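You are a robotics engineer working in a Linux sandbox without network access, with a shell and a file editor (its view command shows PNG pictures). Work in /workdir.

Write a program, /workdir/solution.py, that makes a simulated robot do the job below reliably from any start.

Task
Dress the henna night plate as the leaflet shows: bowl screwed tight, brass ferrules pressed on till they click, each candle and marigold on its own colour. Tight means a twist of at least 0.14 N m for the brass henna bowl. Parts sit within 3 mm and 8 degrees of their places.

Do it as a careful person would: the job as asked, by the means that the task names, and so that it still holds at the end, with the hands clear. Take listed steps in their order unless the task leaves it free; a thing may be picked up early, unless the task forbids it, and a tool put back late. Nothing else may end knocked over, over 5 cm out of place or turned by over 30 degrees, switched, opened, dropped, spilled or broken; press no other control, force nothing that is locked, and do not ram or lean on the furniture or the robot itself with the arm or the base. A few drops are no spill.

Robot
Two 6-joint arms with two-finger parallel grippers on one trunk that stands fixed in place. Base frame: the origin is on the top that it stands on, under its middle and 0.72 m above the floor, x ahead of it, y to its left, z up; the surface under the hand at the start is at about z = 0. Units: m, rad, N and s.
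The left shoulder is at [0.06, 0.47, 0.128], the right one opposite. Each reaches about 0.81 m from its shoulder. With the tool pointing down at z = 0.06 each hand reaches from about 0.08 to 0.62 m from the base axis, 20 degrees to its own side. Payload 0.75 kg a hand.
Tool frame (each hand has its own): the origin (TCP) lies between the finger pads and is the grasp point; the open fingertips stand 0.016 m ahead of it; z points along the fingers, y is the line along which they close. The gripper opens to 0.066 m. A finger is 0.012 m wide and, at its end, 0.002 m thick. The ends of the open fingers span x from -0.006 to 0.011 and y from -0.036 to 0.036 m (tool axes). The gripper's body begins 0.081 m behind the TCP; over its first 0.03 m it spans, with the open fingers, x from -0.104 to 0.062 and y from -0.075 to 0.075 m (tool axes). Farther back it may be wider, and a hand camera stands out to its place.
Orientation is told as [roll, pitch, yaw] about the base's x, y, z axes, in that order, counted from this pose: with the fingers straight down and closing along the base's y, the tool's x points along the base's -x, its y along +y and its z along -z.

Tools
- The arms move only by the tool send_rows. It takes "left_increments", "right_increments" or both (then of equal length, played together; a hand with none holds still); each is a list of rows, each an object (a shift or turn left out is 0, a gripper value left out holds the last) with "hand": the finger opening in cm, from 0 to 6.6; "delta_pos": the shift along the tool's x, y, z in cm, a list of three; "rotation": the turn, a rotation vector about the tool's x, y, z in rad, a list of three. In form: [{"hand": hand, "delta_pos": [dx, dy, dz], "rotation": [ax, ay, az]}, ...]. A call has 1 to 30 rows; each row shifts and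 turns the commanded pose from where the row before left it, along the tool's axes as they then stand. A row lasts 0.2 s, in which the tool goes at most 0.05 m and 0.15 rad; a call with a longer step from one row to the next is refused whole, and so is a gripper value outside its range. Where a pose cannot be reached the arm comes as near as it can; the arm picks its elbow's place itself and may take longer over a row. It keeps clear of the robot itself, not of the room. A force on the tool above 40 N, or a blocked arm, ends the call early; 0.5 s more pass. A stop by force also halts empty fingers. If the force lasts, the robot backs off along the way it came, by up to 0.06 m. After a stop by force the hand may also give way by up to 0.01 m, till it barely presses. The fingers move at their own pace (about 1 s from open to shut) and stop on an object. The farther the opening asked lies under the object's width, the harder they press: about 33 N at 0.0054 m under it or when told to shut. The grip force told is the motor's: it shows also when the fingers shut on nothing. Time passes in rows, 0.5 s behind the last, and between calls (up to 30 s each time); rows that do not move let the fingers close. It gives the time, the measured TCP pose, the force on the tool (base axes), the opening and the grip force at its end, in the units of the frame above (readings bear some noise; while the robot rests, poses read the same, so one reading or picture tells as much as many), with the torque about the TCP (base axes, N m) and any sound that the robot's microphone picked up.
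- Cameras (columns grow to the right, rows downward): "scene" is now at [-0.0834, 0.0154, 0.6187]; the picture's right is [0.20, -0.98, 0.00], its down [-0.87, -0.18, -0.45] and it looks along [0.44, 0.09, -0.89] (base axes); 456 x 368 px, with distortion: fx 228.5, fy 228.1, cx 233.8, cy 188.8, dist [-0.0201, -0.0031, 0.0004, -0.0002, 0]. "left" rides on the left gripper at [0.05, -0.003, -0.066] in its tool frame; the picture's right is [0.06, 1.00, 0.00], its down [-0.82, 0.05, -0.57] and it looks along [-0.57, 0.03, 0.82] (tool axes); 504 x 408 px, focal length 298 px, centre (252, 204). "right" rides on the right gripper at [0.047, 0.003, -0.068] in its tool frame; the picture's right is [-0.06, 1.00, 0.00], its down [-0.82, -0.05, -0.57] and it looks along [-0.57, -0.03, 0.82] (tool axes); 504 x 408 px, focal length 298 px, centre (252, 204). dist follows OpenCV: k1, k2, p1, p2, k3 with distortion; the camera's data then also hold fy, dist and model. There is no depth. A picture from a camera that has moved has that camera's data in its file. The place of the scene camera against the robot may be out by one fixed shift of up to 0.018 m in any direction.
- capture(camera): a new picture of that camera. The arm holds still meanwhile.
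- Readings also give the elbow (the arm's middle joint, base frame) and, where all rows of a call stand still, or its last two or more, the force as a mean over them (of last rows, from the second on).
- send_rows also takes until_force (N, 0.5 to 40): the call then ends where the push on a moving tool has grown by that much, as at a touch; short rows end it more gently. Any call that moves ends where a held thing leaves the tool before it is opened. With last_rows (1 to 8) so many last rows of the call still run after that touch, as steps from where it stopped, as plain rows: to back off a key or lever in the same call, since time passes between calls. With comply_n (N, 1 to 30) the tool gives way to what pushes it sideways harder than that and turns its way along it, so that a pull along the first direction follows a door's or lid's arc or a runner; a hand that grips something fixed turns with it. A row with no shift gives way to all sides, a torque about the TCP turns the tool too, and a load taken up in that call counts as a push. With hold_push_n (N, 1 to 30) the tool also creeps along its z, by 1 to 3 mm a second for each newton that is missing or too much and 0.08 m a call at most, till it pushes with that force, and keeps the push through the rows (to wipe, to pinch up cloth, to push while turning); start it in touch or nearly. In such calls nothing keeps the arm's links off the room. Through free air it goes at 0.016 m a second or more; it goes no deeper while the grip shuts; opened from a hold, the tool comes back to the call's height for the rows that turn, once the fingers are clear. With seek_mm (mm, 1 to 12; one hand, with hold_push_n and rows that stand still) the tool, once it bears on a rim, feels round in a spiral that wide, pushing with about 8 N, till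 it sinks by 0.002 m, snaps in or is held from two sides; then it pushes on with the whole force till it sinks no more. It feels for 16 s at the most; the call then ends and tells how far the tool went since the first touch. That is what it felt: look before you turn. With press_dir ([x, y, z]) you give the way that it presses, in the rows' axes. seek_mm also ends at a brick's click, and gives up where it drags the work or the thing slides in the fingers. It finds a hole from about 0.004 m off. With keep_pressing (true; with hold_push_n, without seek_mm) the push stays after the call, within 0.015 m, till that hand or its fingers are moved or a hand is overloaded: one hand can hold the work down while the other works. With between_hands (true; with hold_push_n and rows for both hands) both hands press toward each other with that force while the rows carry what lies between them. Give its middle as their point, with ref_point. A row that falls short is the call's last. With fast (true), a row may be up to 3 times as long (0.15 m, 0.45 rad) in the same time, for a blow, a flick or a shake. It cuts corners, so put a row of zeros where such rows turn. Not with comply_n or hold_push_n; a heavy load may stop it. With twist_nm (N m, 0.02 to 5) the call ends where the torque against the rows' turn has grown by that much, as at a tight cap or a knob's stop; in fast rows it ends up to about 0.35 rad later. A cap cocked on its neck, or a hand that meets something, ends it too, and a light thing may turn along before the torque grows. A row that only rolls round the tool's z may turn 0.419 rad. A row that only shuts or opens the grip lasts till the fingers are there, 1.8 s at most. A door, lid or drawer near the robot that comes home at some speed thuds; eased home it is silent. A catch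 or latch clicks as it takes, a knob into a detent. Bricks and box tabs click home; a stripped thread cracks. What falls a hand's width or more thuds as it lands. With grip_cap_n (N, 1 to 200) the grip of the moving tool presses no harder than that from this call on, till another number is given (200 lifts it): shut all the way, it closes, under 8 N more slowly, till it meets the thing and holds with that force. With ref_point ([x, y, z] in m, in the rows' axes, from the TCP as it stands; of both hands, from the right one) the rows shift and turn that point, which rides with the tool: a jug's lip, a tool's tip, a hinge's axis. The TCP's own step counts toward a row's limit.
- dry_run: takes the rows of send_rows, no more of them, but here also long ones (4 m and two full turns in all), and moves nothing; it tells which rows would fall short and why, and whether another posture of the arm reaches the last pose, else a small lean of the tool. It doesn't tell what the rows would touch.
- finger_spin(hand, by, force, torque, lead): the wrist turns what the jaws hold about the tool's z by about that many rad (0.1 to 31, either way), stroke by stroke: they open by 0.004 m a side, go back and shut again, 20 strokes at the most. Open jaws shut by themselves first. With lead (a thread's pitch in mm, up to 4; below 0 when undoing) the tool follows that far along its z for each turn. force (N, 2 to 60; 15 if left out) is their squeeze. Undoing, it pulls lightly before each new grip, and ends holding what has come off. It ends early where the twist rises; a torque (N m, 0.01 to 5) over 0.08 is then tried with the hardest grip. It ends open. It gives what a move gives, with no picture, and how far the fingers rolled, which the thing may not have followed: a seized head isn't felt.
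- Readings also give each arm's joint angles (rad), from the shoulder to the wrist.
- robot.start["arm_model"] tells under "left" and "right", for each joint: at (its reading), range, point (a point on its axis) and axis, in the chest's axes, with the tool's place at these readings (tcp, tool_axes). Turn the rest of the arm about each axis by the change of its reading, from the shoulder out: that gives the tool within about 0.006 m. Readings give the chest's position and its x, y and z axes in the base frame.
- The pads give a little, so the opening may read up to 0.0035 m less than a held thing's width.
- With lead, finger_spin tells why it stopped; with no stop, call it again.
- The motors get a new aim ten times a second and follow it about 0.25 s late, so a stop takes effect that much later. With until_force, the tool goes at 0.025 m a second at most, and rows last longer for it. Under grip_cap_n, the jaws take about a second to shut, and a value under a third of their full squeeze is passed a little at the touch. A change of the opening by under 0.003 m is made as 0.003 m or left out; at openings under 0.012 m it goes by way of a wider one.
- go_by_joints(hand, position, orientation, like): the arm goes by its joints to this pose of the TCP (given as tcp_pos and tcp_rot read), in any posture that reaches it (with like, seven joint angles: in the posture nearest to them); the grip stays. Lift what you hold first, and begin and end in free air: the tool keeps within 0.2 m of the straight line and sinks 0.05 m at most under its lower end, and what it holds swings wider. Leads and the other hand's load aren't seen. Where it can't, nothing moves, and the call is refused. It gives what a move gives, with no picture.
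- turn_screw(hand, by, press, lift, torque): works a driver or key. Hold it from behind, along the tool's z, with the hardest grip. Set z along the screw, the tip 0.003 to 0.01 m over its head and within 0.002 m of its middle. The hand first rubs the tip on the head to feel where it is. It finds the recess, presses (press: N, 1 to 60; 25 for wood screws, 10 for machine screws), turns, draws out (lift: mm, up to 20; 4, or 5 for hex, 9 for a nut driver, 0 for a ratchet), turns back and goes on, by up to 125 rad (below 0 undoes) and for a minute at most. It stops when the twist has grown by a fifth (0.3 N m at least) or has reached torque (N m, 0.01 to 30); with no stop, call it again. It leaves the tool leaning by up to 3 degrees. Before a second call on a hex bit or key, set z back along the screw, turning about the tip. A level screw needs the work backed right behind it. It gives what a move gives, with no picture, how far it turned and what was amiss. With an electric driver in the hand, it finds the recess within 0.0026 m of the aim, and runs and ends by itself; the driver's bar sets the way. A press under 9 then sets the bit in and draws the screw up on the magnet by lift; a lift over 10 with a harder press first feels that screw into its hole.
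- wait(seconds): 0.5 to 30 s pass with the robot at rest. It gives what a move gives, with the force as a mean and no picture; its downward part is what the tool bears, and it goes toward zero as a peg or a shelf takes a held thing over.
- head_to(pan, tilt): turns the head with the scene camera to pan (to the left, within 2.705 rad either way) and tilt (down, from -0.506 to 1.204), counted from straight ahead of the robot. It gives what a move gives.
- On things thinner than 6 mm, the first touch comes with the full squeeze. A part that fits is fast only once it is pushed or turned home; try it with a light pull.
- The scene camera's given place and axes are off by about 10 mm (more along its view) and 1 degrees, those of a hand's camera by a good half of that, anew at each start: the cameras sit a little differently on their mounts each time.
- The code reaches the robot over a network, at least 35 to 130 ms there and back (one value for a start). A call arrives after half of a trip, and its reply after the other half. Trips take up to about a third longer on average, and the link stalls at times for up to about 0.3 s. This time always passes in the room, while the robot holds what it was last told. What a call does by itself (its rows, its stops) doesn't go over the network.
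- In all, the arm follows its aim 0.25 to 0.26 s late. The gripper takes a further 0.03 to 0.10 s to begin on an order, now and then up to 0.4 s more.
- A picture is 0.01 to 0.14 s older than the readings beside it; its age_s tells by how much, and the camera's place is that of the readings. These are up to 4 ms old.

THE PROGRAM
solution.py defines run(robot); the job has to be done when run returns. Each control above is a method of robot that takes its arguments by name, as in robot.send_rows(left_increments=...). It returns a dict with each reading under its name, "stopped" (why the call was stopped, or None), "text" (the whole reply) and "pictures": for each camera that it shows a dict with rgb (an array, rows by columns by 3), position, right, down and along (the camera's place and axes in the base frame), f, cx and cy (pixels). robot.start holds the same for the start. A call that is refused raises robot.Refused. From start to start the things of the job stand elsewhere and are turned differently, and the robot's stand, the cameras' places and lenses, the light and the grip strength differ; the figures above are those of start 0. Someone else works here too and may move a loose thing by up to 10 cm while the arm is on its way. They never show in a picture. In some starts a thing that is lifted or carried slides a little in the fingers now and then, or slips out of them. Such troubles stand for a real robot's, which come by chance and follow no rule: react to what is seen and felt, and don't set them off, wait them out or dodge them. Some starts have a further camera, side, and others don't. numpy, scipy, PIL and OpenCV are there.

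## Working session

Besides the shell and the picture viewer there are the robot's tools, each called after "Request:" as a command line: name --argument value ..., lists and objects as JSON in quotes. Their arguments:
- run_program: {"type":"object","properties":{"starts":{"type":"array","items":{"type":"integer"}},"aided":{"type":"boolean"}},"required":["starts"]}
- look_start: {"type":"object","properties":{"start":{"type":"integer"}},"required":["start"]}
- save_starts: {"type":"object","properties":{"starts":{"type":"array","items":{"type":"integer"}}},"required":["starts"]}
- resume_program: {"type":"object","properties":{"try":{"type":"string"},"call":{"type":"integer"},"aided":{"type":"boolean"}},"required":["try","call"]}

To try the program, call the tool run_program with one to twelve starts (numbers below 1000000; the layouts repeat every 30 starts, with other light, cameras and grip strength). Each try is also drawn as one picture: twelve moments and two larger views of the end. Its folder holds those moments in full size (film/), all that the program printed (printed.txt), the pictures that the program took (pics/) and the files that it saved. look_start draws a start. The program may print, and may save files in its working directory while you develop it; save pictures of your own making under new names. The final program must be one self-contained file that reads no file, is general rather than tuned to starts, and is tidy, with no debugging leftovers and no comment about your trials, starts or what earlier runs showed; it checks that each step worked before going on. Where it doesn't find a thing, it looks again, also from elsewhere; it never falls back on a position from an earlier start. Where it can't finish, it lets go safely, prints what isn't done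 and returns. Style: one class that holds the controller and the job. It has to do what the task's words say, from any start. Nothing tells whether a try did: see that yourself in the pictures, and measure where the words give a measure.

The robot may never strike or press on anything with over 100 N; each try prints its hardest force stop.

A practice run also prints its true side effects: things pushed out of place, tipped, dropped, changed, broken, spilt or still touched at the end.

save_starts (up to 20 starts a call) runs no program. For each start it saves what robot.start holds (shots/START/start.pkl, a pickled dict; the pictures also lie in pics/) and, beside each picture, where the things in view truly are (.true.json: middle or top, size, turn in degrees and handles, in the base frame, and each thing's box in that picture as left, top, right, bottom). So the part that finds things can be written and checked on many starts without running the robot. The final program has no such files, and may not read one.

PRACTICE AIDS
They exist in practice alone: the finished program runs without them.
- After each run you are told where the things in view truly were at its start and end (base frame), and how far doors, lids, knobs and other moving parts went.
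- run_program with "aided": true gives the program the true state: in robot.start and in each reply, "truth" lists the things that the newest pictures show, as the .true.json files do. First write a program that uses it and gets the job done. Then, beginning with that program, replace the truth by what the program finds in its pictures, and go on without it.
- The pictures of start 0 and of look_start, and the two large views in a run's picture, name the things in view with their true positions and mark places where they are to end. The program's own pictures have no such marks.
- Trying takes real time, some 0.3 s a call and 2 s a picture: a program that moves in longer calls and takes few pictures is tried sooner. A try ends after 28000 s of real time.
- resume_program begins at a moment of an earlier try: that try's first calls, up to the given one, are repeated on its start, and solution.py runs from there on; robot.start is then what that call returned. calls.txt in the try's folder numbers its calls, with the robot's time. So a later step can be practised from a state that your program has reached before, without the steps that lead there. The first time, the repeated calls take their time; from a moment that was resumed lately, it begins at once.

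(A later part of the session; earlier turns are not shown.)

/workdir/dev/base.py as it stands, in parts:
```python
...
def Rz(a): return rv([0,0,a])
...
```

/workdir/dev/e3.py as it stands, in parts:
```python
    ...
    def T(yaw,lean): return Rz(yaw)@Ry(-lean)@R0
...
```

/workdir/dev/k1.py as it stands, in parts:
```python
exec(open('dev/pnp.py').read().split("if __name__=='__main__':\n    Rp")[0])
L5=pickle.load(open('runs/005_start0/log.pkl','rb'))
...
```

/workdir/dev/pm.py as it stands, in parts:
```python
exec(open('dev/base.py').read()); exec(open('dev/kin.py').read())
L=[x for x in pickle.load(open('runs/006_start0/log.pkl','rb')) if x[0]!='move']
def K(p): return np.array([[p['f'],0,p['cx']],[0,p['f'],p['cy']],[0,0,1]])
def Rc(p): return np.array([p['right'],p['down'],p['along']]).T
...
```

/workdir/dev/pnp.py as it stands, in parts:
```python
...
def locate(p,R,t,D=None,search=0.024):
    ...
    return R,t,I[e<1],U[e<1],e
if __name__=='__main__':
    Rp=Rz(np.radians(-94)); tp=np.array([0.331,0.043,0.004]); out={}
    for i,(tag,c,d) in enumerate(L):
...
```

View /workdir/runs/006_start0/film.png

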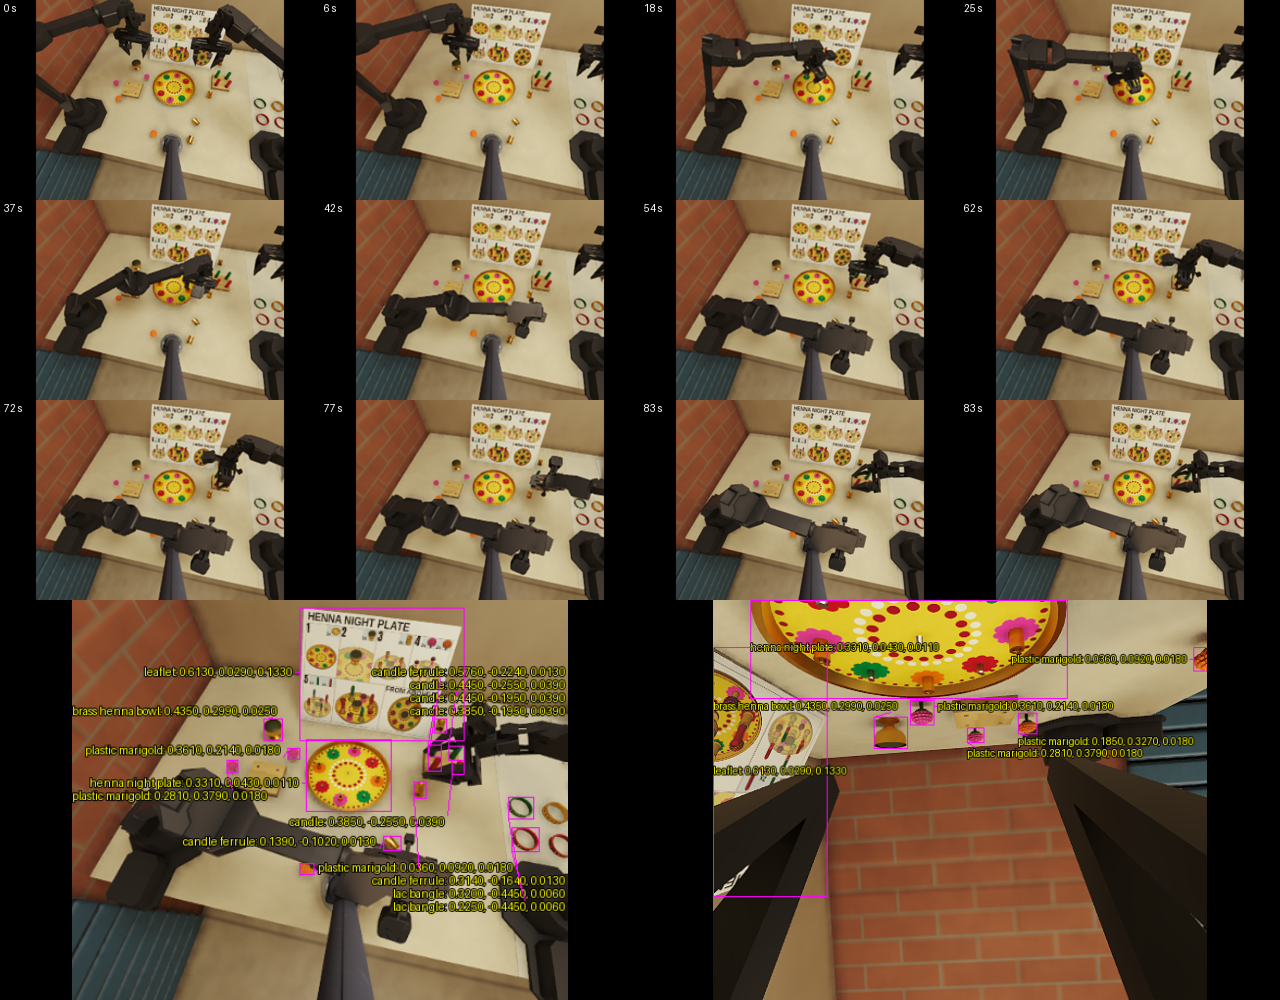

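```bash
mkdir -p /workdir/dev/src; cd /workdir; cat > dev/src/00_head.py <<'E'
"""Dress the henna night plate: bowl, ferrules, marigolds and candles, in the leaflet's order."""
import cv2
import numpy as np
from scipy.optimize import least_squares
from scipy.spatial.transform import Rotation

SIDES = ("left", "right")
OTHER = {"left": "right", "right": "left"}
UP = np.array([0.0, 0.0, 1.0])


def unit(v):
    return v / np.linalg.norm(v)


def turn(vector):
    """Rotation matrix of a rotation vector."""
    return cv2.Rodrigues(np.asarray(vector, float))[0]


def turn_of(matrix):
    """Rotation vector of a rotation matrix."""
    return Rotation.from_matrix(matrix).as_rotvec()


def rx(a):
    c, s = np.cos(a), np.sin(a)
    return np.array([[1, 0, 0], [0, c, -s], [0, s, c]])


def ry(a):
    c, s = np.cos(a), np.sin(a)
    return np.array([[c, 0, s], [0, 1, 0], [-s, 0, c]])


def rz(a):
    c, s = np.cos(a), np.sin(a)
    return np.array([[c, -s, 0], [s, c, 0], [0, 0, 1]])


def frame(position, axes=None):
    """A pose as a 4 x 4 matrix."""
    pose = np.eye(4)
    pose[:3, 3] = position
    if axes is not None:
        pose[:3, :3] = axes
    return pose


def inverse(pose):
    return frame(-pose[:3, :3].T @ pose[:3, 3], pose[:3, :3].T)


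def carry(pose, points):
    """Points given in the frame `pose`, told in the outer frame."""
    return points @ pose[:3, :3].T + pose[:3, 3]


def nudged(pose, change):
    """The pose shifted by change[:3] and turned by change[3:], both in its own axes."""
    return pose @ frame(change[:3], turn(change[3:]))


def shifted(pose, shift):
    return frame(pose[:3, 3] + shift, pose[:3, :3])


def tool_axes(yaw, lean=0.0):
    """Fingers down, then swung by `lean` towards the heading `yaw`; the camera trails."""
    return rz(yaw) @ ry(-lean) @ DOWN


# The arms: waist, shoulder, elbow, forearm roll, wrist, tool roll.
DOWN = np.diag([-1.0, 1.0, -1.0])
AHEAD = ry(-np.pi / 2) @ DOWN
SHOULDER = {"left": np.array([0.06, 0.47, 0.128]), "right": np.array([0.06, -0.47, 0.128])}
HANDED = {"left": -1.0, "right": 1.0}
UPPER_ARM, FOREARM, HAND = np.array([0.05955, 0.0, 0.3]), 0.3, 0.2
JOINT_LOW = np.array([-2.9, -1.7, 0.42, -2.9, 0.2, -2.95])
JOINT_HIGH = np.array([2.9, 1.15, 3.0, 2.9, 2.12, 2.95])
E
cat > dev/src/10_arm.py <<'E'

    # ------------------------------------------------------------------ kinematics

    @staticmethod
    def chain(side, q):
        """Tool pose, elbow, wrist and the six joint axes of an ideal arm."""
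        sign = HANDED[side]
        waist = rz(sign * q[0])
        upper = waist @ ry(q[1])
        fore = upper @ ry(q[2] - np.pi / 2)
        rolled = fore @ rx(sign * q[3])
        hand = rolled @ ry(q[4]) @ rx(sign * q[5])
        elbow = SHOULDER[side] + upper @ UPPER_ARM
        wrist = elbow + FOREARM * fore[:, 0]
        axes = np.array([sign * UP, waist[:, 1], waist[:, 1], sign * fore[:, 0], rolled[:, 1], sign * hand[:, 0]])
        return frame(wrist + HAND * hand[:, 0], hand @ AHEAD), elbow, wrist, axes

    @staticmethod
    def unchain(side, pose):
        """Joint angles of an ideal arm, elbow up; None beyond its reach."""
        sign, upper = HANDED[side], np.linalg.norm(UPPER_ARM)
        wrist = pose[:3, 3] - HAND * pose[:3, 2] - SHOULDER[side]
        span = np.linalg.norm(wrist)
        if not 0.05 < span < upper + FOREARM:
            return None
        heading, crank = np.arctan2(wrist[1], wrist[0]), np.arctan2(UPPER_ARM[0], UPPER_ARM[2])
        shoulder = np.arccos(wrist[2] / span) - crank - np.arccos((upper**2 + span**2 - FOREARM**2) / (2 * upper * span))
        elbow = np.pi + crank - np.arccos((upper**2 + FOREARM**2 - span**2) / (2 * upper * FOREARM))
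        m = (rz(heading) @ ry(shoulder + elbow - np.pi / 2)).T @ pose[:3, :3] @ AHEAD.T
        return np.array([sign * heading, shoulder, elbow, sign * np.arctan2(m[1, 0], -m[2, 0]),
                         np.arccos(np.clip(m[0, 0], -1, 1)), sign * np.arctan2(m[0, 1], m[0, 2])])

    def weight_torques(self, side, q):
        """What the arm's own weight asks of each joint (N m)."""
        tool, elbow, wrist, axes = self.chain(side, q)
        centres = np.array([0.3 * SHOULDER[side] + 0.7 * elbow, 0.4 * elbow + 0.6 * wrist,
                            carry(tool, np.array([-0.017, 0.0, -0.1]))])
        moments = np.cross(centres, -UP) * np.array([[7.8], [7.2], [7.0]])
        pivots = np.cross([SHOULDER[side], elbow, wrist], -UP) * np.array([[22.0], [14.2], [7.0]])
        about = [moments[i:].sum(0) - pivots[i] for i in range(3)]
        return np.einsum("ij,ij->i", axes, [about[0], about[0], about[1], about[2], about[2], about[2]])

    # ------------------------------------------------------------------ motion

    def call(self, name, **arguments):
        self.reply = getattr(self.robot, name)(**arguments)
        return self.reply

    def joints(self, side):
        """Joint angles as the motors read them."""
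        axes = Rotation.from_euler("xyz", self.reply[side + "_tcp_rot"]).as_matrix() @ DOWN
        return self.unchain(side, frame(self.reply[side + "_tcp_pos"], axes))

    def jump(self, side, q):
        """Go to joint angles by the robot's own planner, which also pins down the commanded pose."""
        pose = self.chain(side, q)[0]
        rot = Rotation.from_matrix(pose[:3, :3] @ DOWN).as_euler("xyz")
        self.call("go_by_joints", hand=side, position=pose[:3, 3].tolist(), orientation=rot.tolist(),
                  like=np.insert(q, 2, 0.0).tolist())
        self.command[side] = np.array(q, float)

    def send(self, side, commands, hand=None, **options):
        """Play a list of commanded joint angles as rows. Returns why it stopped early, or None."""
        rows, ends = [], []
        last = self.command[side]
        for command in commands:
            a, b = self.chain(side, last)[0], self.chain(side, command)[0]
            step = inverse(a) @ b
            count = int(max(np.linalg.norm(step[:3, 3]) / 0.045, np.linalg.norm(turn_of(step[:3, :3])) / 0.14)) + 1
            for i in range(1, count + 1):
                ends.append(last + (command - last) * i / count)
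                b = self.chain(side, ends[-1])[0]
                step = inverse(a) @ b
                rows.append({"delta_pos": (100 * step[:3, 3]).tolist(), "rotation": turn_of(step[:3, :3]).tolist()})
                a = b
            last = command
        if hand is not None:
            rows[0]["hand"] = 100 * hand
        for i in range(0, len(rows), 30):
            self.call("send_rows", **{side + "_increments": rows[i:i + 30]}, **options)
            if self.reply["stopped"]:
                self.command[side] = self.joints(side)
                return self.reply["stopped"]
            self.command[side] = ends[:i + 30][-1]
        return None

    def follow(self, side, path, **options):
        """Lead the joints along a path, each commanded ahead by as much as its friction holds it back."""
        now, command = self.joints(side), self.command[side]
        commands, run = [], np.zeros(6)
        for q in path:
            step = q - now
            moving = np.abs(step) > 4e-4
            command = np.where(moving, q + np.where(step > 0, self.lead[side][1], self.lead[side][0]), command)
            run = np.where(moving, np.where(run * step > 0, run, 0) + step, run)
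            now = np.where(moving, q, now)
            commands.append(command)
        start = self.joints(side)
        stopped = self.send(side, commands, **options)
        if not stopped:
            now = self.joints(side)
            for j in np.flatnonzero((np.abs(run) > 0.004) & (np.abs(now - start) > 0.002)):
                way = int(run[j] > 0)
                self.lead[side][way, j] += 0.5 * (command[j] - now[j] - self.lead[side][way, j])
        return stopped

    def swing_path(self, side, start, goal, pace=0.04):
        """Waypoints on the straight line in joint space, easing out at the end."""
        tips = [self.chain(side, start + s * (goal - start))[0] for s in np.linspace(0, 1, 5)]
        length = sum(np.linalg.norm(b[:3, 3] - a[:3, 3]) for a, b in zip(tips, tips[1:]))
        angle = sum(np.linalg.norm(turn_of(a[:3, :3].T @ b[:3, :3])) for a, b in zip(tips, tips[1:]))
        return [start + s * (goal - start) for s in self.eased(max(length / pace, angle / 0.13))]

    @staticmethod
    def eased(steps):
        """Fractions of a way that takes about `steps` full steps, with gentle first and last ones."""
        sizes = np.ones(max(int(np.ceil(steps)), 1))
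        if steps > 0.4:
            sizes = np.r_[0.5, sizes[1:], 0.5, 0.15]
        return np.cumsum(sizes) / sizes.sum()
E
cat > dev/mk.sh <<'E'
#!/bin/bash
# mk.sh experiment.py : head + class + experiment
cd /workdir; cat dev/src/0*.py dev/src/1*.py dev/src/[2-8]*.py $1 2>/dev/null > solution.py; python3 -c "import ast;ast.parse(open('solution.py').read())"
E
chmod +x dev/mk.sh
cat > dev/src/09_class.py <<'E'


class HennaPlate:
    """The controller of both arms and the job they do."""

    def __init__(self, robot):
        self.robot = robot
        self.reply = robot.start
        self.command = {side: self.joints(side) for side in SIDES}
        band = np.array([0.003, 0.014, 0.009, 0.004, 0.004, 0.003])
        self.lead = {side: np.array([-band, band]) for side in SIDES}
E
cat > dev/e4.py <<'E'

import pickle
np.set_printoptions(precision=4, suppress=True, linewidth=160)
def run(robot):
    j=HennaPlate(robot); log=[]
    P=[t for t in robot.start['truth'] if t['name'].endswith('plate')][0]; c=np.array(P['centre'])*[1,1,0]
    park={'left':frame([0.30,0.42,0.25],tool_axes(-0.3)),'right':frame([0.30,-0.42,0.25],tool_axes(0.3))}
    for s in SIDES:
        j.jump(s,j.unchain(s,park[s])); print(j.reply['t'],j.reply['stopped'],np.round(1000*(j.joints(s)-j.command[s]),1))
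    rng=np.random.default_rng(1)
    def cap(s,tag):
        r=robot.capture(camera=s); log.append(dict(tag=tag,side=s,pic=dict(r['pictures'][s]),q=j.joints(s),opening=j.reply[s+'_opening'],truth=r.get('truth')))
    for s in SIDES:
        n=0; yaw0=HANDED[s]*0.9
        while n<20:
            R=turn(np.r_[rng.normal(size=2)*0.35,0])@tool_axes(yaw0+rng.uniform(-2,2),-0.1)
            look=R@unit(np.array([-0.35,0,0.93])); d=rng.uniform(0.2,0.36)
            if look[2]>-0.65: continue
            p=c-d*look-R@[0.048,0,-0.067]
            q=j.unchain(s,frame(p,R))
            if q is None or np.any(q<JOINT_LOW) or np.any(q>JOINT_HIGH) or p[2]<0.13 or not 0.18<p[0]<0.42 or not 0.18<(p-0.2*R[:,2])[0]<0.45: continue
            path=j.swing_path(s,j.joints(s),q)
            if min(j.chain(s,x)[0][2,3] for x in path)<0.12: continue
            st=j.follow(s,path); n+=1
            print(s[0],j.reply['t'],'e',np.round(1000*(j.chain(s,j.joints(s))[0][:3,3]-p),1),'dq',np.round(1000*(j.joints(s)-q),1),'lag',np.round(1000*(j.command[s]-j.joints(s))),'tau',np.round(j.weight_torques(s,q),1),st or '')
            cap(s,'plate')
        j.follow(s,j.swing_path(s,j.joints(s),j.unchain(s,park[s])))
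        for o in (0.03,0.0,0.066):
            j.call('send_rows',**{s+'_increments':[{'hand':100*o}]}); cap(s,'fing')
    pickle.dump((P,log),open('log.pkl','wb'))
E
dev/mk.sh dev/e4.py
```

```text
(no output)
```

Request:
run_program --starts '[0,1,3]' --aided true

```text
start 0: the program ran to its end; ended at 146 s after 97 calls; force stops 0; side effects: none; picture: runs/007_start0/film.png
truly, at the start (base frame, m): henna night plate middle [0.331, 0.043, 0.011], turned -94.0 degrees; candle middle [0.385, -0.195, 0.039], turned 180.0 degrees; plastic marigold middle [0.036, 0.092, 0.018], turned -154.0 degrees; candle middle [0.445, -0.195, 0.039], turned 180.0 degrees; plastic marigold middle [0.361, 0.214, 0.018], turned 175.0 degrees; candle middle [0.385, -0.255, 0.039], turned 180.0 degrees; plastic marigold middle [0.185, 0.327, 0.018], turned 64.0 degrees; candle middle [0.445, -0.255, 0.039], turned 180.0 degrees; plastic marigold middle [0.281, 0.379, 0.018], turned 12.0 degrees; brass henna bowl middle [0.435, 0.299, 0.025], turned 15.0 degrees; candle ferrule middle [0.139, -0.102, 0.013], turned -135.0 degrees; candle ferrule middle [0.576, -0.224, 0.013], turned 172.0 degrees; candle ferrule middle [0.314, -0.164, 0.013], turned -8.0 degrees; candle ferrule middle [0.045, -0.084, 0.013], turned 168.0 degrees; leaflet middle [0.613, 0.029, 0.133], turned -91.0 degrees; lac bangle middle [0.32, -0.445, 0.006], turned -90.0 degrees
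truly, at the end (base frame, m): henna night plate middle [0.331, 0.043, 0.011], turned -94.0 degrees; candle middle [0.385, -0.195, 0.039], turned 180.0 degrees; plastic marigold middle [0.036, 0.092, 0.018], turned -154.0 degrees; candle middle [0.445, -0.195, 0.039], turned 180.0 degrees; plastic marigold middle [0.361, 0.214, 0.018], turned 175.0 degrees; candle middle [0.385, -0.255, 0.039], turned 180.0 degrees; plastic marigold middle [0.185, 0.327, 0.018], turned 64.0 degrees; candle middle [0.445, -0.255, 0.039], turned 180.0 degrees; plastic marigold middle [0.281, 0.379, 0.018], turned 12.0 degrees; brass henna bowl middle [0.435, 0.299, 0.025], turned 15.0 degrees; candle ferrule middle [0.139, -0.102, 0.013], turned -135.0 degrees; candle ferrule middle [0.576, -0.224, 0.013], turned 172.0 degrees; candle ferrule middle [0.314, -0.164, 0.013], turned -8.0 degrees; candle ferrule middle [0.045, -0.084, 0.013], turned 168.0 degrees; lac bangle middle [0.32, -0.445, 0.006], turned -90.0 degrees; lac bangle middle [0.225, -0.445, 0.006], turned -90.0 degrees
 1.7] lag [ -2. -31.  -9.  -2.   2.  -5.] tau [ 0.   7.2  3.4 -0.   0.1 -0. ] 
r 79.5 e [ 0.1 -1.1 -1.6] dq [-2.1  2.3  0.7  3.   3.8 -2.9] lag [  3. -24.  -0.   1.  -5.   7.] tau [ 0.   7.5  3.6 -0.   0.2 -0. ] 
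r 82.3 e [ 0.2  1.3 -5.9] dq [  1.3  16.6 -10.   -2.3   7.5   1.5] lag [  1.  -8. -12.  -1.   0.  -5.] tau [ 0.   7.8  3.4  0.1  0.1 -0. ] 
r 89.9 e [-0.1  0.6 -6.8] dq [ 1.3 14.  -2.4 -2.1  3.4  7. ] lag [ -4. -37.   2.   5.  -6.  -1.] tau [0.  6.7 3.6 0.1 0.2 0. ] 
r 92.6 e [ 0.1  0.7 -3.4] dq [ 0.1  6.5 -0.   1.2 -2.8  2.8] lag [ -3.  -7. -17.   2.   7.  -7.] tau [ 0.   7.9  3.5 -0.1  0.1  0. ] 
r 95.7 e [ 1.3 -0.3 -2.5] dq [-1.4  6.1 -2.  -2.9  1.2  0.4] lag [ -2. -37.   3.   1.  -6.  -6.] tau [ 0.   6.9  3.6 -0.1  0.2  0. ] 
r 97.3 e [-0.2 -0.6  0.2] dq [-2.  -4.1  5.8  4.8 -5.5 -6.2] lag [  3. -29.  -4.  -5.   0.   8.] tau [ 0.   6.1  3.6  0.   0.3 -0. ] 
r 100.6 e [ 0.1 -0.1 -1.1] dq [ 2.2  3.3 -4.3 -7.4  3.5  4. ] lag [ -5.  -7. -13.  10.   2.   1.] tau [ 0.   7.4  3.5 -0.3  0.1  0.1] 
r 102.9 e [ 0.2  0.4 -0.4] dq [-0.8  4.8 -6.8  2.1  7.4 -5.3] lag [  3. -36.   6.  -5. -10.  -1.] tau [0.  6.1 3.7 0.1 0.3 0. ] 
r 106.6 e [ 0.  -0.6  0.3] dq [-1.6 -2.4  3.2  3.2 -1.3 -2.9] lag [ -2. -31.  -1.   3.  -5.   6.] tau [ 0.   6.   3.6 -0.2  0.2  0. ] 
r 108.9 e [-0.2 -0.1 -1.3] dq [ 0.6  1.6  1.6 -1.  -0.3  4.5] lag [  2.  -7. -16.  -3.   4.   0.] tau [0.  7.6 3.5 0.2 0.1 0. ] 
r 112.1 e [-0.6  0.5 -1.2] dq [-1.1 -4.5 12.4  7.  -8.8 -0.5] lag [ -2.  -1. -28.  -2.  12.  -3.] tau [ 0.   8.2  3.3  0.   0.1 -0. ] 
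r 113.8 e [ 0.   1.  -3.4] dq [-0.6  5.1  1.9  3.  -5.9  0.7] lag [  3. -38.  -1.  -6.   1.   2.] tau [ 0.   7.7  3.5  0.3  0.1 -0. ] 
r 116.5 e [0.6 2.8 1.9] dq [  1.2   3.4 -11.3  -0.1  -2.9   1.9] lag [ -3. -38. -10.   2.   0.  -5.] tau [ 0.   7.7  3.6  0.   0.2 -0. ] 
r 122.2 e [-0.6 -0.5 -1.9] dq [ 1.7  7.4 -8.6 -3.2  9.6 -6. ] lag [ -4. -11.  -7.   5.  -2.   8.] tau [ 0.   8.6  3.3 -0.   0.   0. ] 
r 127.5 e [ 0.1 -0.7  3. ] dq [ 0.1 -8.1  2.5 -3.1 -1.8  0. ] lag [  3. -29.  -3.  -2.   1.  -4.] tau [ 0.   5.4  3.7  0.1  0.4 -0. ] 
r 129.4 e [-0.  -1.  -1.2] dq [  0.4  -7.7  17.1  -4.4 -10.1  -2.4] lag [ -4.   0. -29.   8.  13.  -2.] tau [ 0.   7.8  3.4 -0.2  0.1  0. ] 
r 132.3 e [ 0.2 -0.5  1.9] dq [-1.4 -2.  -3.8  2.7  5.1 -5.1] lag [  4. -31.   2.  -6.  -5.   2.] tau [ 0.   5.4  3.7  0.1  0.3 -0.1] 
r 137.3 e [ 0.2  0.2 -0.1] dq [ 0.8  2.1 -3.9 -2.3  2.2  4.8] lag [ -5.  -6. -16.   8.   6.   0.] tau [ 0.   7.   3.6 -0.2  0.1  0. ]

start 1: the program ran to its end; ended at 148 s after 97 calls; force stops 0; side effects: none; picture: runs/007_start1/film.png
truly, at the start (base frame, m): henna night plate middle [0.33, 0.058, 0.011], turned -76.0 degrees; candle middle [0.385, -0.195, 0.039], turned 180.0 degrees; plastic marigold middle [0.024, 0.109, 0.018], turned -53.0 degrees; candle middle [0.445, -0.195, 0.039], turned 180.0 degrees; plastic marigold middle [0.104, 0.299, 0.018], turned 69.0 degrees; candle middle [0.385, -0.255, 0.039], turned 180.0 degrees; plastic marigold middle [0.118, 0.207, 0.018], turned -28.0 degrees; candle middle [0.445, -0.255, 0.039], turned 180.0 degrees; plastic marigold middle [0.486, 0.334, 0.018], turned 156.0 degrees; brass henna bowl middle [0.321, 0.372, 0.025], turned -98.0 degrees; candle ferrule middle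 [0.243, -0.21, 0.013], turned -83.0 degrees; candle ferrule middle [0.208, -0.281, 0.013], turned -150.0 degrees; candle ferrule middle [0.143, -0.074, 0.013], turned 41.0 degrees; candle ferrule middle [0.048, -0.101, 0.013], turned 27.0 degrees; leaflet middle [0.606, 0.051, 0.133], turned -91.0 degrees; lac bangle middle [0.32, -0.445, 0.006], turned -90.0 degrees
truly, at the end (base frame, m): henna night plate middle [0.33, 0.058, 0.011], turned -76.0 degrees; candle middle [0.385, -0.195, 0.039], turned 180.0 degrees; plastic marigold middle [0.024, 0.109, 0.018], turned -53.0 degrees; candle middle [0.445, -0.195, 0.039], turned 180.0 degrees; plastic marigold middle [0.104, 0.299, 0.018], turned 69.0 degrees; candle middle [0.385, -0.255, 0.039], turned 180.0 degrees; plastic marigold middle [0.118, 0.207, 0.018], turned -28.0 degrees; candle middle [0.445, -0.255, 0.039], turned 180.0 degrees; plastic marigold middle [0.486, 0.334, 0.018], turned 156.0 degrees; brass henna bowl middle [0.321, 0.372, 0.025], turned -98.0 degrees; candle ferrule middle [0.243, -0.21, 0.013], turned -83.0 degrees; candle ferrule middle [0.208, -0.281, 0.013], turned -150.0 degrees; candle ferrule middle [0.143, -0.074, 0.013], turned 41.0 degrees; candle ferrule middle [0.048, -0.101, 0.013], turned 27.0 degrees; lac bangle middle [0.32, -0.445, 0.006], turned -90.0 degrees; lac bangle middle [0.225, -0.445, 0.006], turned -90.0 degrees
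 1.9 -4.5] lag [  4. -38.   2.   2.  -6.   8.] tau [ 0.   7.8  3.6 -0.   0.2 -0. ] 
r 81.7 e [-0.7  1.5 -9.3] dq [  1.8   4.3  23.4   1.7 -14.3   9. ] lag [  2.  -4. -28.  -5.  12.  -9.] tau [ 0.   8.1  3.3  0.1  0.1 -0. ] 
r 89.5 e [-0.3 -1.6 -6.4] dq [-0.5  4.5 11.4 -0.6 -3.4  6.8] lag [ -2. -31.  -6.   4.  -2.  -2.] tau [0.  6.9 3.6 0.1 0.2 0. ] 
r 92.2 e [ 0.2  0.2 -2.9] dq [-0.9  8.9 -6.3  2.   5.  -1.8] lag [ -2. -11. -10.   1.  -1.  -3.] tau [ 0.   8.2  3.5 -0.1  0.1  0. ] 
r 95.4 e [ 0.2  1.1 -4.3] dq [ 2.  11.1 -4.7 -3.1  2.   0.7] lag [ -4. -39.   5.  -1.  -5.  -4.] tau [ 0.   7.1  3.6 -0.1  0.2  0. ] 
r 97.4 e [-1.  -0.1 -0.3] dq [ 0.4  1.1 -1.6  4.5  4.6 -2.7] lag [  3. -35.   4.  -7.  -9.   5.] tau [ 0.   6.3  3.7  0.   0.3 -0. ] 
r 100.8 e [ 0.2  0.5 -0.8] dq [ 1.7  1.7 -1.5 -4.  -1.6  1.4] lag [ -5.  -8. -12.   6.   4.   2.] tau [ 0.   7.6  3.5 -0.3  0.1  0.1] 
r 103.2 e [ 0.9 -0.9 -0.1] dq [-1.9 -3.8  6.8 -1.7 -7.  -4.2] lag [  5. -31.  -4.  -4.   0.   0.] tau [0.  6.4 3.7 0.1 0.3 0. ] 
r 106.9 e [1.5 0.2 1.1] dq [-4.4  2.6 -5.8  6.3  4.3 -6.9] lag [  0. -35.   5.  -2.  -7.   9.] tau [ 0.   6.2  3.6 -0.2  0.2  0. ] 
r 109.5 e [-0.2 -0.7 -2.5] dq [-2.2 -1.7 10.6  5.9 -6.4  5.7] lag [  6.  -5. -23. -10.   9.   0.] tau [0.  7.9 3.5 0.2 0.1 0. ] 
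r 113.0 e [0.4 0.1 0.1] dq [ 1.4  4.3 -6.6 -6.   5.4 -1.2] lag [  4. -11. -11.  -1.   1.  -1.] tau [ 0.   8.   3.5  0.3  0.1 -0. ] 
r 115.6 e [-0.1 -1.1 -5.4] dq [-0.4  5.6  7.6 -0.7 -0.3  3.4] lag [ -1. -39.  -5.   2.  -5.  -5.] tau [ 0.   8.   3.5  0.   0.2 -0. ] 
r 117.6 e [-0.2  0.3  3.7] dq [ 0.6 -7.  -0.7 -0.5 -1.6  2.7] lag [  4. -29.  -1.  -4.  -3.   0.] tau [ 0.   5.7  3.7  0.1  0.4 -0. ] 
r 119.5 e [ 0.6 -1.  -0.4] dq [  0.1  -8.8  17.   -6.1 -10.4  -0.3] lag [ -2.   0. -31.   8.  14.  -3.] tau [ 0.   8.   3.4 -0.2  0.1  0. ] 
r 122.3 e [0.8 1.2 1.7] dq [-0.4  3.5 -9.9  0.2  4.9 -0.6] lag [  4. -36.   9.  -4.  -9.  -2.] tau [ 0.   5.6  3.7  0.1  0.3 -0.1] 
r 127.5 e [-0.6  1.2  0.5] dq [ 3.3  4.3 -9.4 -2.4  5.3  1.4] lag [ -5.  -8. -14.   7.   3.   0.] tau [ 0.   7.2  3.6 -0.2  0.2  0. ] 
r 132.1 e [-0.6  0.4 -1.6] dq [ 1.3  2.1  1.6  0.3 -1.5 -1.7] lag [  3. -37.   2.  -5.  -5.  -1.] tau [ 0.   6.9  3.6 -0.1  0.3 -0. ] 
r 137.3 e [ 1.   0.8 -0.1] dq [ -0.4  21.5 -40.4   1.6  21.7   7.2] lag [ -3. -28.  22.   4. -16.  -6.] tau [ 0.   8.2  3.3 -0.1  0.1  0. ] 
r 139.7 e [-0.1  0.3  1.3] dq [ -1.2   0.3  -5.4   4.9   5.1 -12.3] lag [  5. -36.   9.  -9. -11.  10.] tau [0.  6.2 3.6 0.2 0.3 0.1]

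start 3: the program ran to its end; ended at 163 s after 98 calls; force stops 0; side effects: none; picture: runs/007_start3/film.png
truly, at the start (base frame, m): henna night plate middle [0.245, 0.022, 0.011], turned 173.0 degrees; candle middle [0.385, -0.195, 0.039], turned 180.0 degrees; plastic marigold middle [0.247, 0.361, 0.018], turned -114.0 degrees; candle middle [0.445, -0.195, 0.039], turned 180.0 degrees; plastic marigold middle [0.361, 0.18, 0.018], turned -103.0 degrees; candle middle [0.385, -0.255, 0.039], turned 180.0 degrees; plastic marigold middle [0.174, 0.292, 0.018], turned 131.0 degrees; candle middle [0.445, -0.255, 0.039], turned 180.0 degrees; plastic marigold middle [0.129, 0.213, 0.018], turned -90.0 degrees; brass henna bowl middle [0.379, 0.374, 0.025], turned -44.0 degrees; candle ferrule middle [0.475, -0.356, 0.013], turned 28.0 degrees; candle ferrule middle [0.275, -0.29, 0.013], turned 105.0 degrees; candle ferrule middle [0.436, -0.105, 0.013], turned 56.0 degrees; candle ferrule middle [0.39, -0.362, 0.013], turned 92.0 degrees; leaflet middle [0.609, 0.054, 0.133], turned -94.0 degrees; lac bangle middle [0.32, -0.445, 0.006], turned -90.0 degrees
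truly, at the end (base frame, m): henna night plate middle [0.245, 0.022, 0.011], turned 173.0 degrees; candle middle [0.385, -0.195, 0.039], turned 180.0 degrees; plastic marigold middle [0.247, 0.361, 0.018], turned -114.0 degrees; candle middle [0.445, -0.195, 0.039], turned 180.0 degrees; plastic marigold middle [0.361, 0.18, 0.018], turned -103.0 degrees; candle middle [0.385, -0.255, 0.039], turned 180.0 degrees; plastic marigold middle [0.174, 0.292, 0.018], turned 131.0 degrees; candle middle [0.445, -0.255, 0.039], turned 180.0 degrees; plastic marigold middle [0.129, 0.213, 0.018], turned -90.0 degrees; brass henna bowl middle [0.379, 0.374, 0.025], turned -44.0 degrees; candle ferrule middle [0.475, -0.356, 0.013], turned 28.0 degrees; candle ferrule middle [0.275, -0.29, 0.013], turned 105.0 degrees; candle ferrule middle [0.436, -0.105, 0.013], turned 56.0 degrees; candle ferrule middle [0.39, -0.362, 0.013], turned 92.0 degrees; lac bangle middle [0.32, -0.445, 0.006], turned -90.0 degrees; lac bangle middle [0.225, -0.445, 0.006], turned -90.0 degrees
 lag [ 0. -3. -3.  1. -2.  7.] tau [ 0.   6.5  3.5  0.   0.2 -0. ] 
r 89.1 e [ 0.7  0.5 -3.9] dq [ -1.   17.1 -18.1   1.   12.4   2.7] lag [ -2. -17.   4.   1.  -8.   2.] tau [ 0.   8.2  3.3 -0.  -0.1 -0. ] 
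r 93.2 e [  1.5   1.8 -11.9] dq [ 0.3 22.4  2.6 -4.3 -5.3  3.1] lag [ -3. -36.   0.   1.   3.  -5.] tau [ 0.   7.6  3.4 -0.1  0.1  0. ] 
r 97.1 e [-0.1 -0.7 -5.9] dq [ 0.9  4.9 10.3 -5.2 -1.   0.5] lag [ -3. -30.  -9.   7.  -1.   3.] tau [ 0.   7.3  3.4 -0.3  0.   0. ] 
r 99.8 e [-0.5 -0.2 -2.8] dq [ 0.9  5.   1.1 -0.6  0.8  3. ] lag [  1. -33.  -5.  -1.  -2.  -6.] tau [ 0.   6.8  3.5 -0.   0.1  0. ] 
r 102.9 e [-0.5  0.1  2.2] dq [ 1.  -3.2 -2.7 -0.1  2.9 -1.8] lag [ -4. -27.  -1.  -1.  -4.  -3.] tau [ 0.   5.7  3.6 -0.1  0.2  0. ] 
r 105.8 e [-1.5 -1.4 -1. ] dq [  4.5  -5.4   7.8 -10.   -3.1   8.9] lag [ -8.  -3. -13.  14.   4.  -6.] tau [ 0.   6.   3.5 -0.3  0.1  0.1] 
r 108.5 e [ 1.1 -0.7  2.8] dq [-3.  -5.5 -1.6 -0.8  1.7 -6.8] lag [  4. -23.  -1.  -0.  -5.   6.] tau [ 0.   4.7  3.6 -0.1  0.3  0. ] 
r 116.4 e [-0.2 -0.7 -1.4] dq [-1.4 -6.1 16.2  4.3 -6.6  1.8] lag [  4.   0. -25.  -5.   9.  -6.] tau [ 0.   8.3  3.2 -0.  -0.   0. ] 
r 124.1 e [ 2.3  0.1 -4.9] dq [-4.1 12.2 -4.1  1.7 -0.5 -2.6] lag [ -2. -38.   2.   8.  -3.   5.] tau [ 0.   7.6  3.3 -0.2 -0.  -0. ] 
r 126.5 e [-0.9  0.4 -1.6] dq [ 0.3  4.4 -2.2  4.2  2.3 -2.5] lag [  3. -36. -15.  -7.   3.  -2.] tau [0.  7.6 3.4 0.1 0.  0. ] 
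r 130.2 e [ 0.7 -0.1 -0.2] dq [-0.3  3.4 -4.8 -3.1  4.8 -0.9] lag [ -3. -37.   5.  -2.  -1.  -3.] tau [ 0.   7.   3.5  0.   0.1 -0. ] 
r 132.7 e [-0.2  0.9  0.4] dq [ 2.3  2.8 -5.2 -3.3  2.7  5.6] lag [  1. -39.   8.   0.  -6.  -9.] tau [ 0.   6.7  3.5  0.   0.2 -0. ] 
r 134.4 e [ 0.4  2.1 -3.5] dq [-1.1  9.4 -3.4  5.5 -2.5 -5.3] lag [ -2. -12. -13.   3.   4.  -0.] tau [ 0.   7.   3.4 -0.1  0.1 -0. ] 
r 139.9 e [2.3 2.4 0.7] dq [ -2.7  19.  -36.3   3.4  14.5   4.8] lag [  0. -26.  22.   2. -19.  -1.] tau [ 0.   8.   3.3 -0.1 -0.  -0. ] 
r 143.9 e [-0.7 -1.2 -1.4] dq [-0.6  0.8  4.5  1.1  3.4 -2.3] lag [ -1. -38.   1.   3.  -0.  -1.] tau [ 0.   7.8  3.4 -0.3  0.   0. ] 
r 148.2 e [1.9 1.8 0. ] dq [-2.3  5.3 -8.3  1.6 -2.6 -1.6] lag [  5. -43.  11.  -3.  -9.   3.] tau [ 0.   7.4  3.4 -0.   0.   0. ] 
r 152.9 e [-2.6 -1.2 -1.5] dq [ 3.4 -5.  15.1 -0.8 -0.6  1.8] lag [ -4. -12. -11.   4.   2.  -4.] tau [ 0.   8.   3.3 -0.2  0.   0. ] 
r 155.1 e [1.1 0.4 2.4] dq [-1.2  0.7 -9.1 -0.8  4.4 -0.2] lag [  5. -41.  16.  -2. -15.  -3.] tau [ 0.   6.4  3.5 -0.2  0.1  0. ]
```

```bash
cd /workdir; ls runs; head -24 runs/007_start0/printed.txt
```

```text
002_start1
004_start0
005_start0
006_start0
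007_start0
007_start1
007_start3
1.5 None [ 0.8 14.6 -0.7  1.2 -4.8  1.9]
3.3 None [ 0.2 15.6 -0.4  2.2  4.1  1.3]
l 6.5 e [ -1.3   0.8 -11. ] dq [ 0.1 15.9 12.7  2.2 -4.6  0.4] lag [  3.  -2. -22.   2.   1.  -3.] tau [ 0.   5.7  3.6 -0.1  0.2 -0. ] 
l 8.4 e [ 0.5  0.2 -6.2] dq [-0.9 12.2  1.1 -0.7  0.2 -0.8] lag [  4.  -6. -16.  -3.   4.  -2.] tau [ 0.   7.2  3.4  0.   0.1 -0. ] 
l 11.2 e [ 0.9 -1.6 -7.6] dq [-0.6 15.6  2.5  1.1  0.  -3.1] lag [  4. -30. -18.   2.   4.   6.] tau [ 0.   6.6  3.3  0.1  0.1 -0. ] 
l 13.9 e [-1.4  1.9 -2.5] dq [ 0.4 -1.1  6.6 -1.4  4.2  2.4] lag [ -3. -21.   2.   4.  -6.  -5.] tau [ 0.   3.4  3.7 -0.1  0.4 -0. ] 
l 18.2 e [-0.6  0.7 -3. ] dq [-0.5  2.4  6.5  2.1 -2.1 -2.1] lag [  4.  -2. -24.   1.   6.   7.] tau [0.  7.4 3.4 0.  0.  0. ] 
l 20.1 e [ 0.1 -1.2 -5.1] dq [ 0.6 11.6 -1.2  0.4  1.4  1.3] lag [  3. -33. -19.  -4.   4.  -5.] tau [ 0.   7.1  3.3  0.2  0.  -0. ] 
l 22.7 e [-0.4  1.  -0.7] dq [ 1.3 -1.7  2.1 -6.6 -0.2  1.5] lag [ -4. -25.   4.   9.  -4.  -6.] tau [ 0.   4.3  3.5 -0.4  0.1  0. ] 
l 24.8 e [-0.2  0.1 -0.6] dq [-1.   0.9  0.5  3.3  0.2  2.9] lag [  4.  -2. -20.  -7.   4.   3.] tau [ 0.   7.2  3.5  0.   0.1 -0. ] 
l 27.9 e [ 1.   0.1 -3.3] dq [-1.8  1.1  9.3 -0.7 -8.5 -1.1] lag [ -2. -27. -29.   6.  13.   5.] tau [0.  7.1 3.4 0.  0.  0. ] 
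l 29.8 e [ 0.5 -0.5  0.3] dq [ 0.8  0.8 -3.1 -1.8 -1.3 -5.4] lag [ -4.  -2. -22.   8.  10.  -0.] tau [ 0.   7.3  3.3 -0.2  0.   0. ] 
l 34.0 e [ 0.9  0.3 -0.4] dq [  0.8  12.6 -23.4  -6.1  14.1  -2.7] lag [  3. -15.   0.   1.  -5.  -0.] tau [ 0.   8.4  3.2 -0.2 -0.1  0. ] 
l 37.1 e [ 0.   0.6 -3.1] dq [-1.8  4.5  4.2  1.7 -0.1 -2.4] lag [ -2. -31.   0.   5.  -4.   7.] tau [ 0.   6.5  3.5 -0.2  0.1  0. ] 
l 39.2 e [-0.8  1.9  1.7] dq [-0.5 -9.4  5.1 -0.3 -0.1  2. ] lag [  4. -19.  -3.  -2.  -4.   4.] tau [0.  4.1 3.7 0.  0.3 0. ] 
l 41.7 e [-0.9  0.7  0.8] dq [ 1.3 -4.2  3.6 -1.8  0.2  1.3] lag [ -4.  -4. -15.   8.   2.   4.] tau [ 0.   6.9  3.4 -0.1  0.1  0. ] 
l 43.6 e [-1.7 -0.2 -0.5] dq [  3.1  -8.8  18.2   0.8 -10.3   3.6] lag [  1.   3. -31.  -3.  12.   1.] tau [ 0.   8.1  3.2  0.2 -0.1 -0. ] 
l 47.0 e [-0.8  0.6 -4.2] dq [ 1.2  2.8 10.   0.3 -6.3  9.7] lag [  1. -27. -10.  -3.   3. -11.] tau [ 0.   6.9  3.4  0.3  0.  -0. ] 
l 48.9 e [-0.1 -0.9  2.5] dq [-0.6 -1.5 -7.   6.4  7.  -4.8] lag [ -2. -24.   2.   0.  -7.  -1.] tau [ 0.   4.8  3.5  0.1  0.4 -0. ] 
l 53.8 e [ 0.2 -0.3  0.5] dq [ 1.   3.6 -7.8 -3.7  7.3  1.3] lag [ -4.  -6. -15.   7.  -0.   1.] tau [ 0.   5.4  3.5 -0.2  0.1  0. ] 
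l 58.6 e [0.4 0.6 0. ] dq [-2.7 -0.2  0.2  2.6  1.1 -6.2] lag [  4.  -4. -19.  -5.   2.   2.] tau [ 0.   6.1  3.6 -0.1  0.2 -0. ] 
l 60.5 e [ 0.3  0.  -0.1] dq [-3.   0.  -0.7  6.1 -1.  -6.3] lag [  6. -25.  -1. -10.  -3.   8.] tau [ 0.   5.4  3.5  0.2  0.2 -0. ] 
r 71.8 e [ -2.2  -1.1 -14.2] dq [ 3.5 11.6 25.8 -1.3 -7.2 -2.2] lag [ -0.   2. -35.  -3.  11.   5.] tau [0.  8.7 3.3 0.2 0.  0. ] 
r 77.2 e [  1.3   0.9 -13.9] dq [-1.1 16.7 17.6 -0.9 -6.   1.7] lag [ -2. -31.  -9.  -2.   2.  -5.] tau [ 0.   7.2  3.4 -0.   0.1 -0. ] 
```

```bash
cd /workdir; cat > dev/c1.py <<'E'
import sys
exec(open('dev/pnp.py').read().split("if __name__=='__main__':\n    Rp")[0].replace("L=[x for","#"))
for s in (0,1,3):
    P,log=pickle.load(open(f'runs/007_start{s}/log.pkl','rb'))
    Rp=Rz(np.radians(P['yaw'])); tp=np.r_[P['centre'][:2],0.004]; out=[]
    for d in log:
        if d['tag']!='plate': continue
        p=d['pic']; R=Rp.T@Rc(p); t=Rp.T@(p['position']-tp)
        try: r=locate(p,R,t,search=0.032)
        except Exception as e: r=None
        if r is None or len(r[2])<25 or np.median(r[4])>0.3: print('bad',None if r is None else (len(r[2]),np.median(r[4]))); continue
        out.append(dict(side=d['side'],q=d['q'],R=r[0],t=r[1],I=r[2],U=r[3],Rc=Rc(p),pc=p['position']))
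    print(s,len(out)); pickle.dump((P,out),open(f'dev/cal{s}.pkl','wb'))
E
python3 dev/c1.py
cat > dev/c2.py <<'E'
import pickle
exec(open('dev/src/00_head.py').read()+open('dev/src/09_class.py').read()+open('dev/src/10_arm.py').read())
np.set_printoptions(precision=2, suppress=True, linewidth=170)
j=HennaPlate.__new__(HennaPlate)
for s in (0,1,3):
    P,out=pickle.load(open(f'dev/cal{s}.pkl','rb'))
    for d in out:
        d['tau']=j.weight_torques(d['side'],d['q']); d['mount']=inverse(j.chain(d['side'],d['q'])[0])@frame(d['pc'],d['Rc'])
    M={h:[d['mount'] for d in out if d['side']==h] for h in SIDES}
    M={h:frame(np.mean([m[:3,3] for m in M[h]],0),Rotation.from_matrix([m[:3,:3] for m in M[h]]).mean().as_matrix()) for h in SIDES}
    for name,use in (('off',(1,0,0,0,0)),('off+flex',(1,1,0,0,0)),('off+flex+play',(1,1,1,0,0)),('+base',(1,1,1,1,0)),('+gain',(1,1,1,0,1))):
        def f(x,full=False):
            pl=frame(np.r_[P['centre'][:2],0.004]+x[:3],rz(np.radians(P['yaw'])+x[3])); r=[]
            for d in out:
                y=x[4:].reshape(2,-1)[SIDES.index(d['side'])].reshape(-1,6)
                q=d['q']+y[1]+y[2]*d['tau']+y[3]*np.tanh(d['tau']/0.03)+y[5]*(d['q']-[0,0,1.5,0,1.5,0])
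                cam=nudged(j.chain(d['side'],q)[0]@M[d['side']],y[0]); cam=frame(y[4,:3]+SHOULDER[d['side']],turn(y[4,3:]))@frame(-SHOULDER[d['side']])@cam
                obs=pl@frame(d['t'],d['R']); e=cam@inverse(obs)
                r.append(np.r_[(carry(e,pl[:3,3])-pl[:3,3])/0.0005,turn_of(e[:3,:3])/0.002])
            if full: return np.array(r)
            sd=np.array([[.006]*3+[.012]*3]+[[0.05*use[0]+1e-7]*6,np.array([.01,.01,.01,.1,.1,.1])*use[1]+1e-7,[.02*use[2]+1e-7]*6,[.01*use[3]+1e-7]*6,[.02*use[4]+1e-7]*6])
            return np.r_[np.ravel(r),x[:4]/[.02,.02,.002,.05],x[4:]/np.tile(sd.ravel(),2)]
        r=least_squares(f,np.zeros(4+72),x_scale='jac',max_nfev=8); e=f(r.x,True)
        print(s,name,'rms mm',e[:,:3].std(0)*0.5,'deg',np.degrees(e[:,3:].std(0)*0.002),'plate',r.x[:4]*1000)
        if name in('off+flex+play',):
            for h in range(2): print(r.x[4:].reshape(2,-1,6)[h,:4]*1000)
E
python3 dev/c2.py
```

```text
0 40
1 40
3 40
0 off rms mm [3.57 3.53 3.29] deg [0.61 1.25 0.45] plate [-0.77  0.16  0.73  2.9 ]
0 off+flex rms mm [3.74 3.23 3.2 ] deg [0.58 1.26 0.44] plate [-0.69  0.12  0.74  2.84]
0 off+flex+play rms mm [3.71 3.25 3.21] deg [0.58 1.25 0.44] plate [-0.63  0.07  0.72  2.82]
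[[  2.08   3.95   3.25  -7.63   8.14  14.79]
 [ -2.59   0.68  -1.73 -15.73  -3.51  -4.97]
 [ -0.     0.06  -0.48  12.37  -9.74  88.91]
 [  0.     0.68  -1.73  -0.66  -2.22   3.92]]
[[  2.84  -0.56   0.7   -2.15   8.73  10.22]
 [  3.71   0.37   0.11  13.04  -0.52   0.64]
 [ -0.     0.06   0.02 -10.23  -4.8  -40.87]
 [  0.     0.37   0.11   0.64  -0.65  -1.3 ]]
0 +base rms mm [3.14 3.43 3.48] deg [0.54 1.01 0.44] plate [-0.55  0.27  0.54  3.07]
0 +gain rms mm [3.21 3.14 3.2 ] deg [0.57 1.26 0.43] plate [-0.69  0.26  0.68  3.22]
1 off rms mm [2.79 1.98 1.31] deg [0.32 0.51 0.36] plate [ 0.5   0.94  0.78 -1.01]
1 off+flex rms mm [2.32 1.77 1.24] deg [0.31 0.45 0.31] plate [ 0.49  0.62  0.72 -1.47]
1 off+flex+play rms mm [2.11 1.65 1.18] deg [0.31 0.42 0.28] plate [ 0.47  0.44  0.74 -1.79]
[[-3.53 -3.3  -2.91  2.21 -4.01 -9.9 ]
 [ 4.56 -3.36 -2.81  9.28 -5.29  5.71]
 [-0.   -0.39 -0.81 11.01 -1.91 51.2 ]
 [-0.   -3.36 -2.81  1.52 -1.27  2.05]]
[[ -1.08   1.38   3.64  -4.82  -8.45   6.91]
 [ -5.28   3.32   2.03   0.27   2.57  14.65]
 [ -0.     0.43   0.55 -13.11   4.25 -24.34]
 [ -0.     3.32   2.03  -0.92   2.57  -1.78]]
1 +base rms mm [1.59 1.65 1.13] deg [0.28 0.27 0.25] plate [ 0.49  0.21  0.6  -1.38]
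1 +gain rms mm [1.69 1.46 1.25] deg [0.31 0.37 0.25] plate [ 0.6  -0.07  0.67 -2.62]
3 off rms mm [1.64 1.71 1.67] deg [0.4  0.41 0.29] plate [ -0.74   0.36   1.32 -12.61]
3 off+flex rms mm [1.84 1.52 1.38] deg [0.36 0.43 0.29] plate [ -0.5    0.32   1.37 -12.49]
3 off+flex+play rms mm [1.9  1.47 1.36] deg [0.35 0.44 0.29] plate [ -0.4    0.28   1.42 -12.5 ]
[[ 3.09 -1.89  1.88 -0.15  8.18  1.76]
 [ 0.74  0.36 -1.77 -5.21 -6.52  6.21]
 [ 0.    0.01 -0.49 15.49 -6.71 19.06]
 [-0.    0.36 -1.77  1.27 -0.63  1.35]]
[[   0.99    0.43    0.93   -3.8     9.8   -15.44]
 [   2.72   -0.5    -1.9   -12.28   -2.46  -23.87]
 [  -0.     -0.08   -0.55   22.61   -0.52 -125.07]
 [  -0.     -0.5    -1.9     2.18    0.16   -1.79]]
3 +base rms mm [1.73 1.23 1.48] deg [0.28 0.38 0.3 ] plate [ -0.41   0.24   1.22 -12.27]
3 +gain rms mm [1.86 1.38 1.28] deg [0.37 0.39 0.32] plate [ -0.47   0.22   1.32 -12.26]
```

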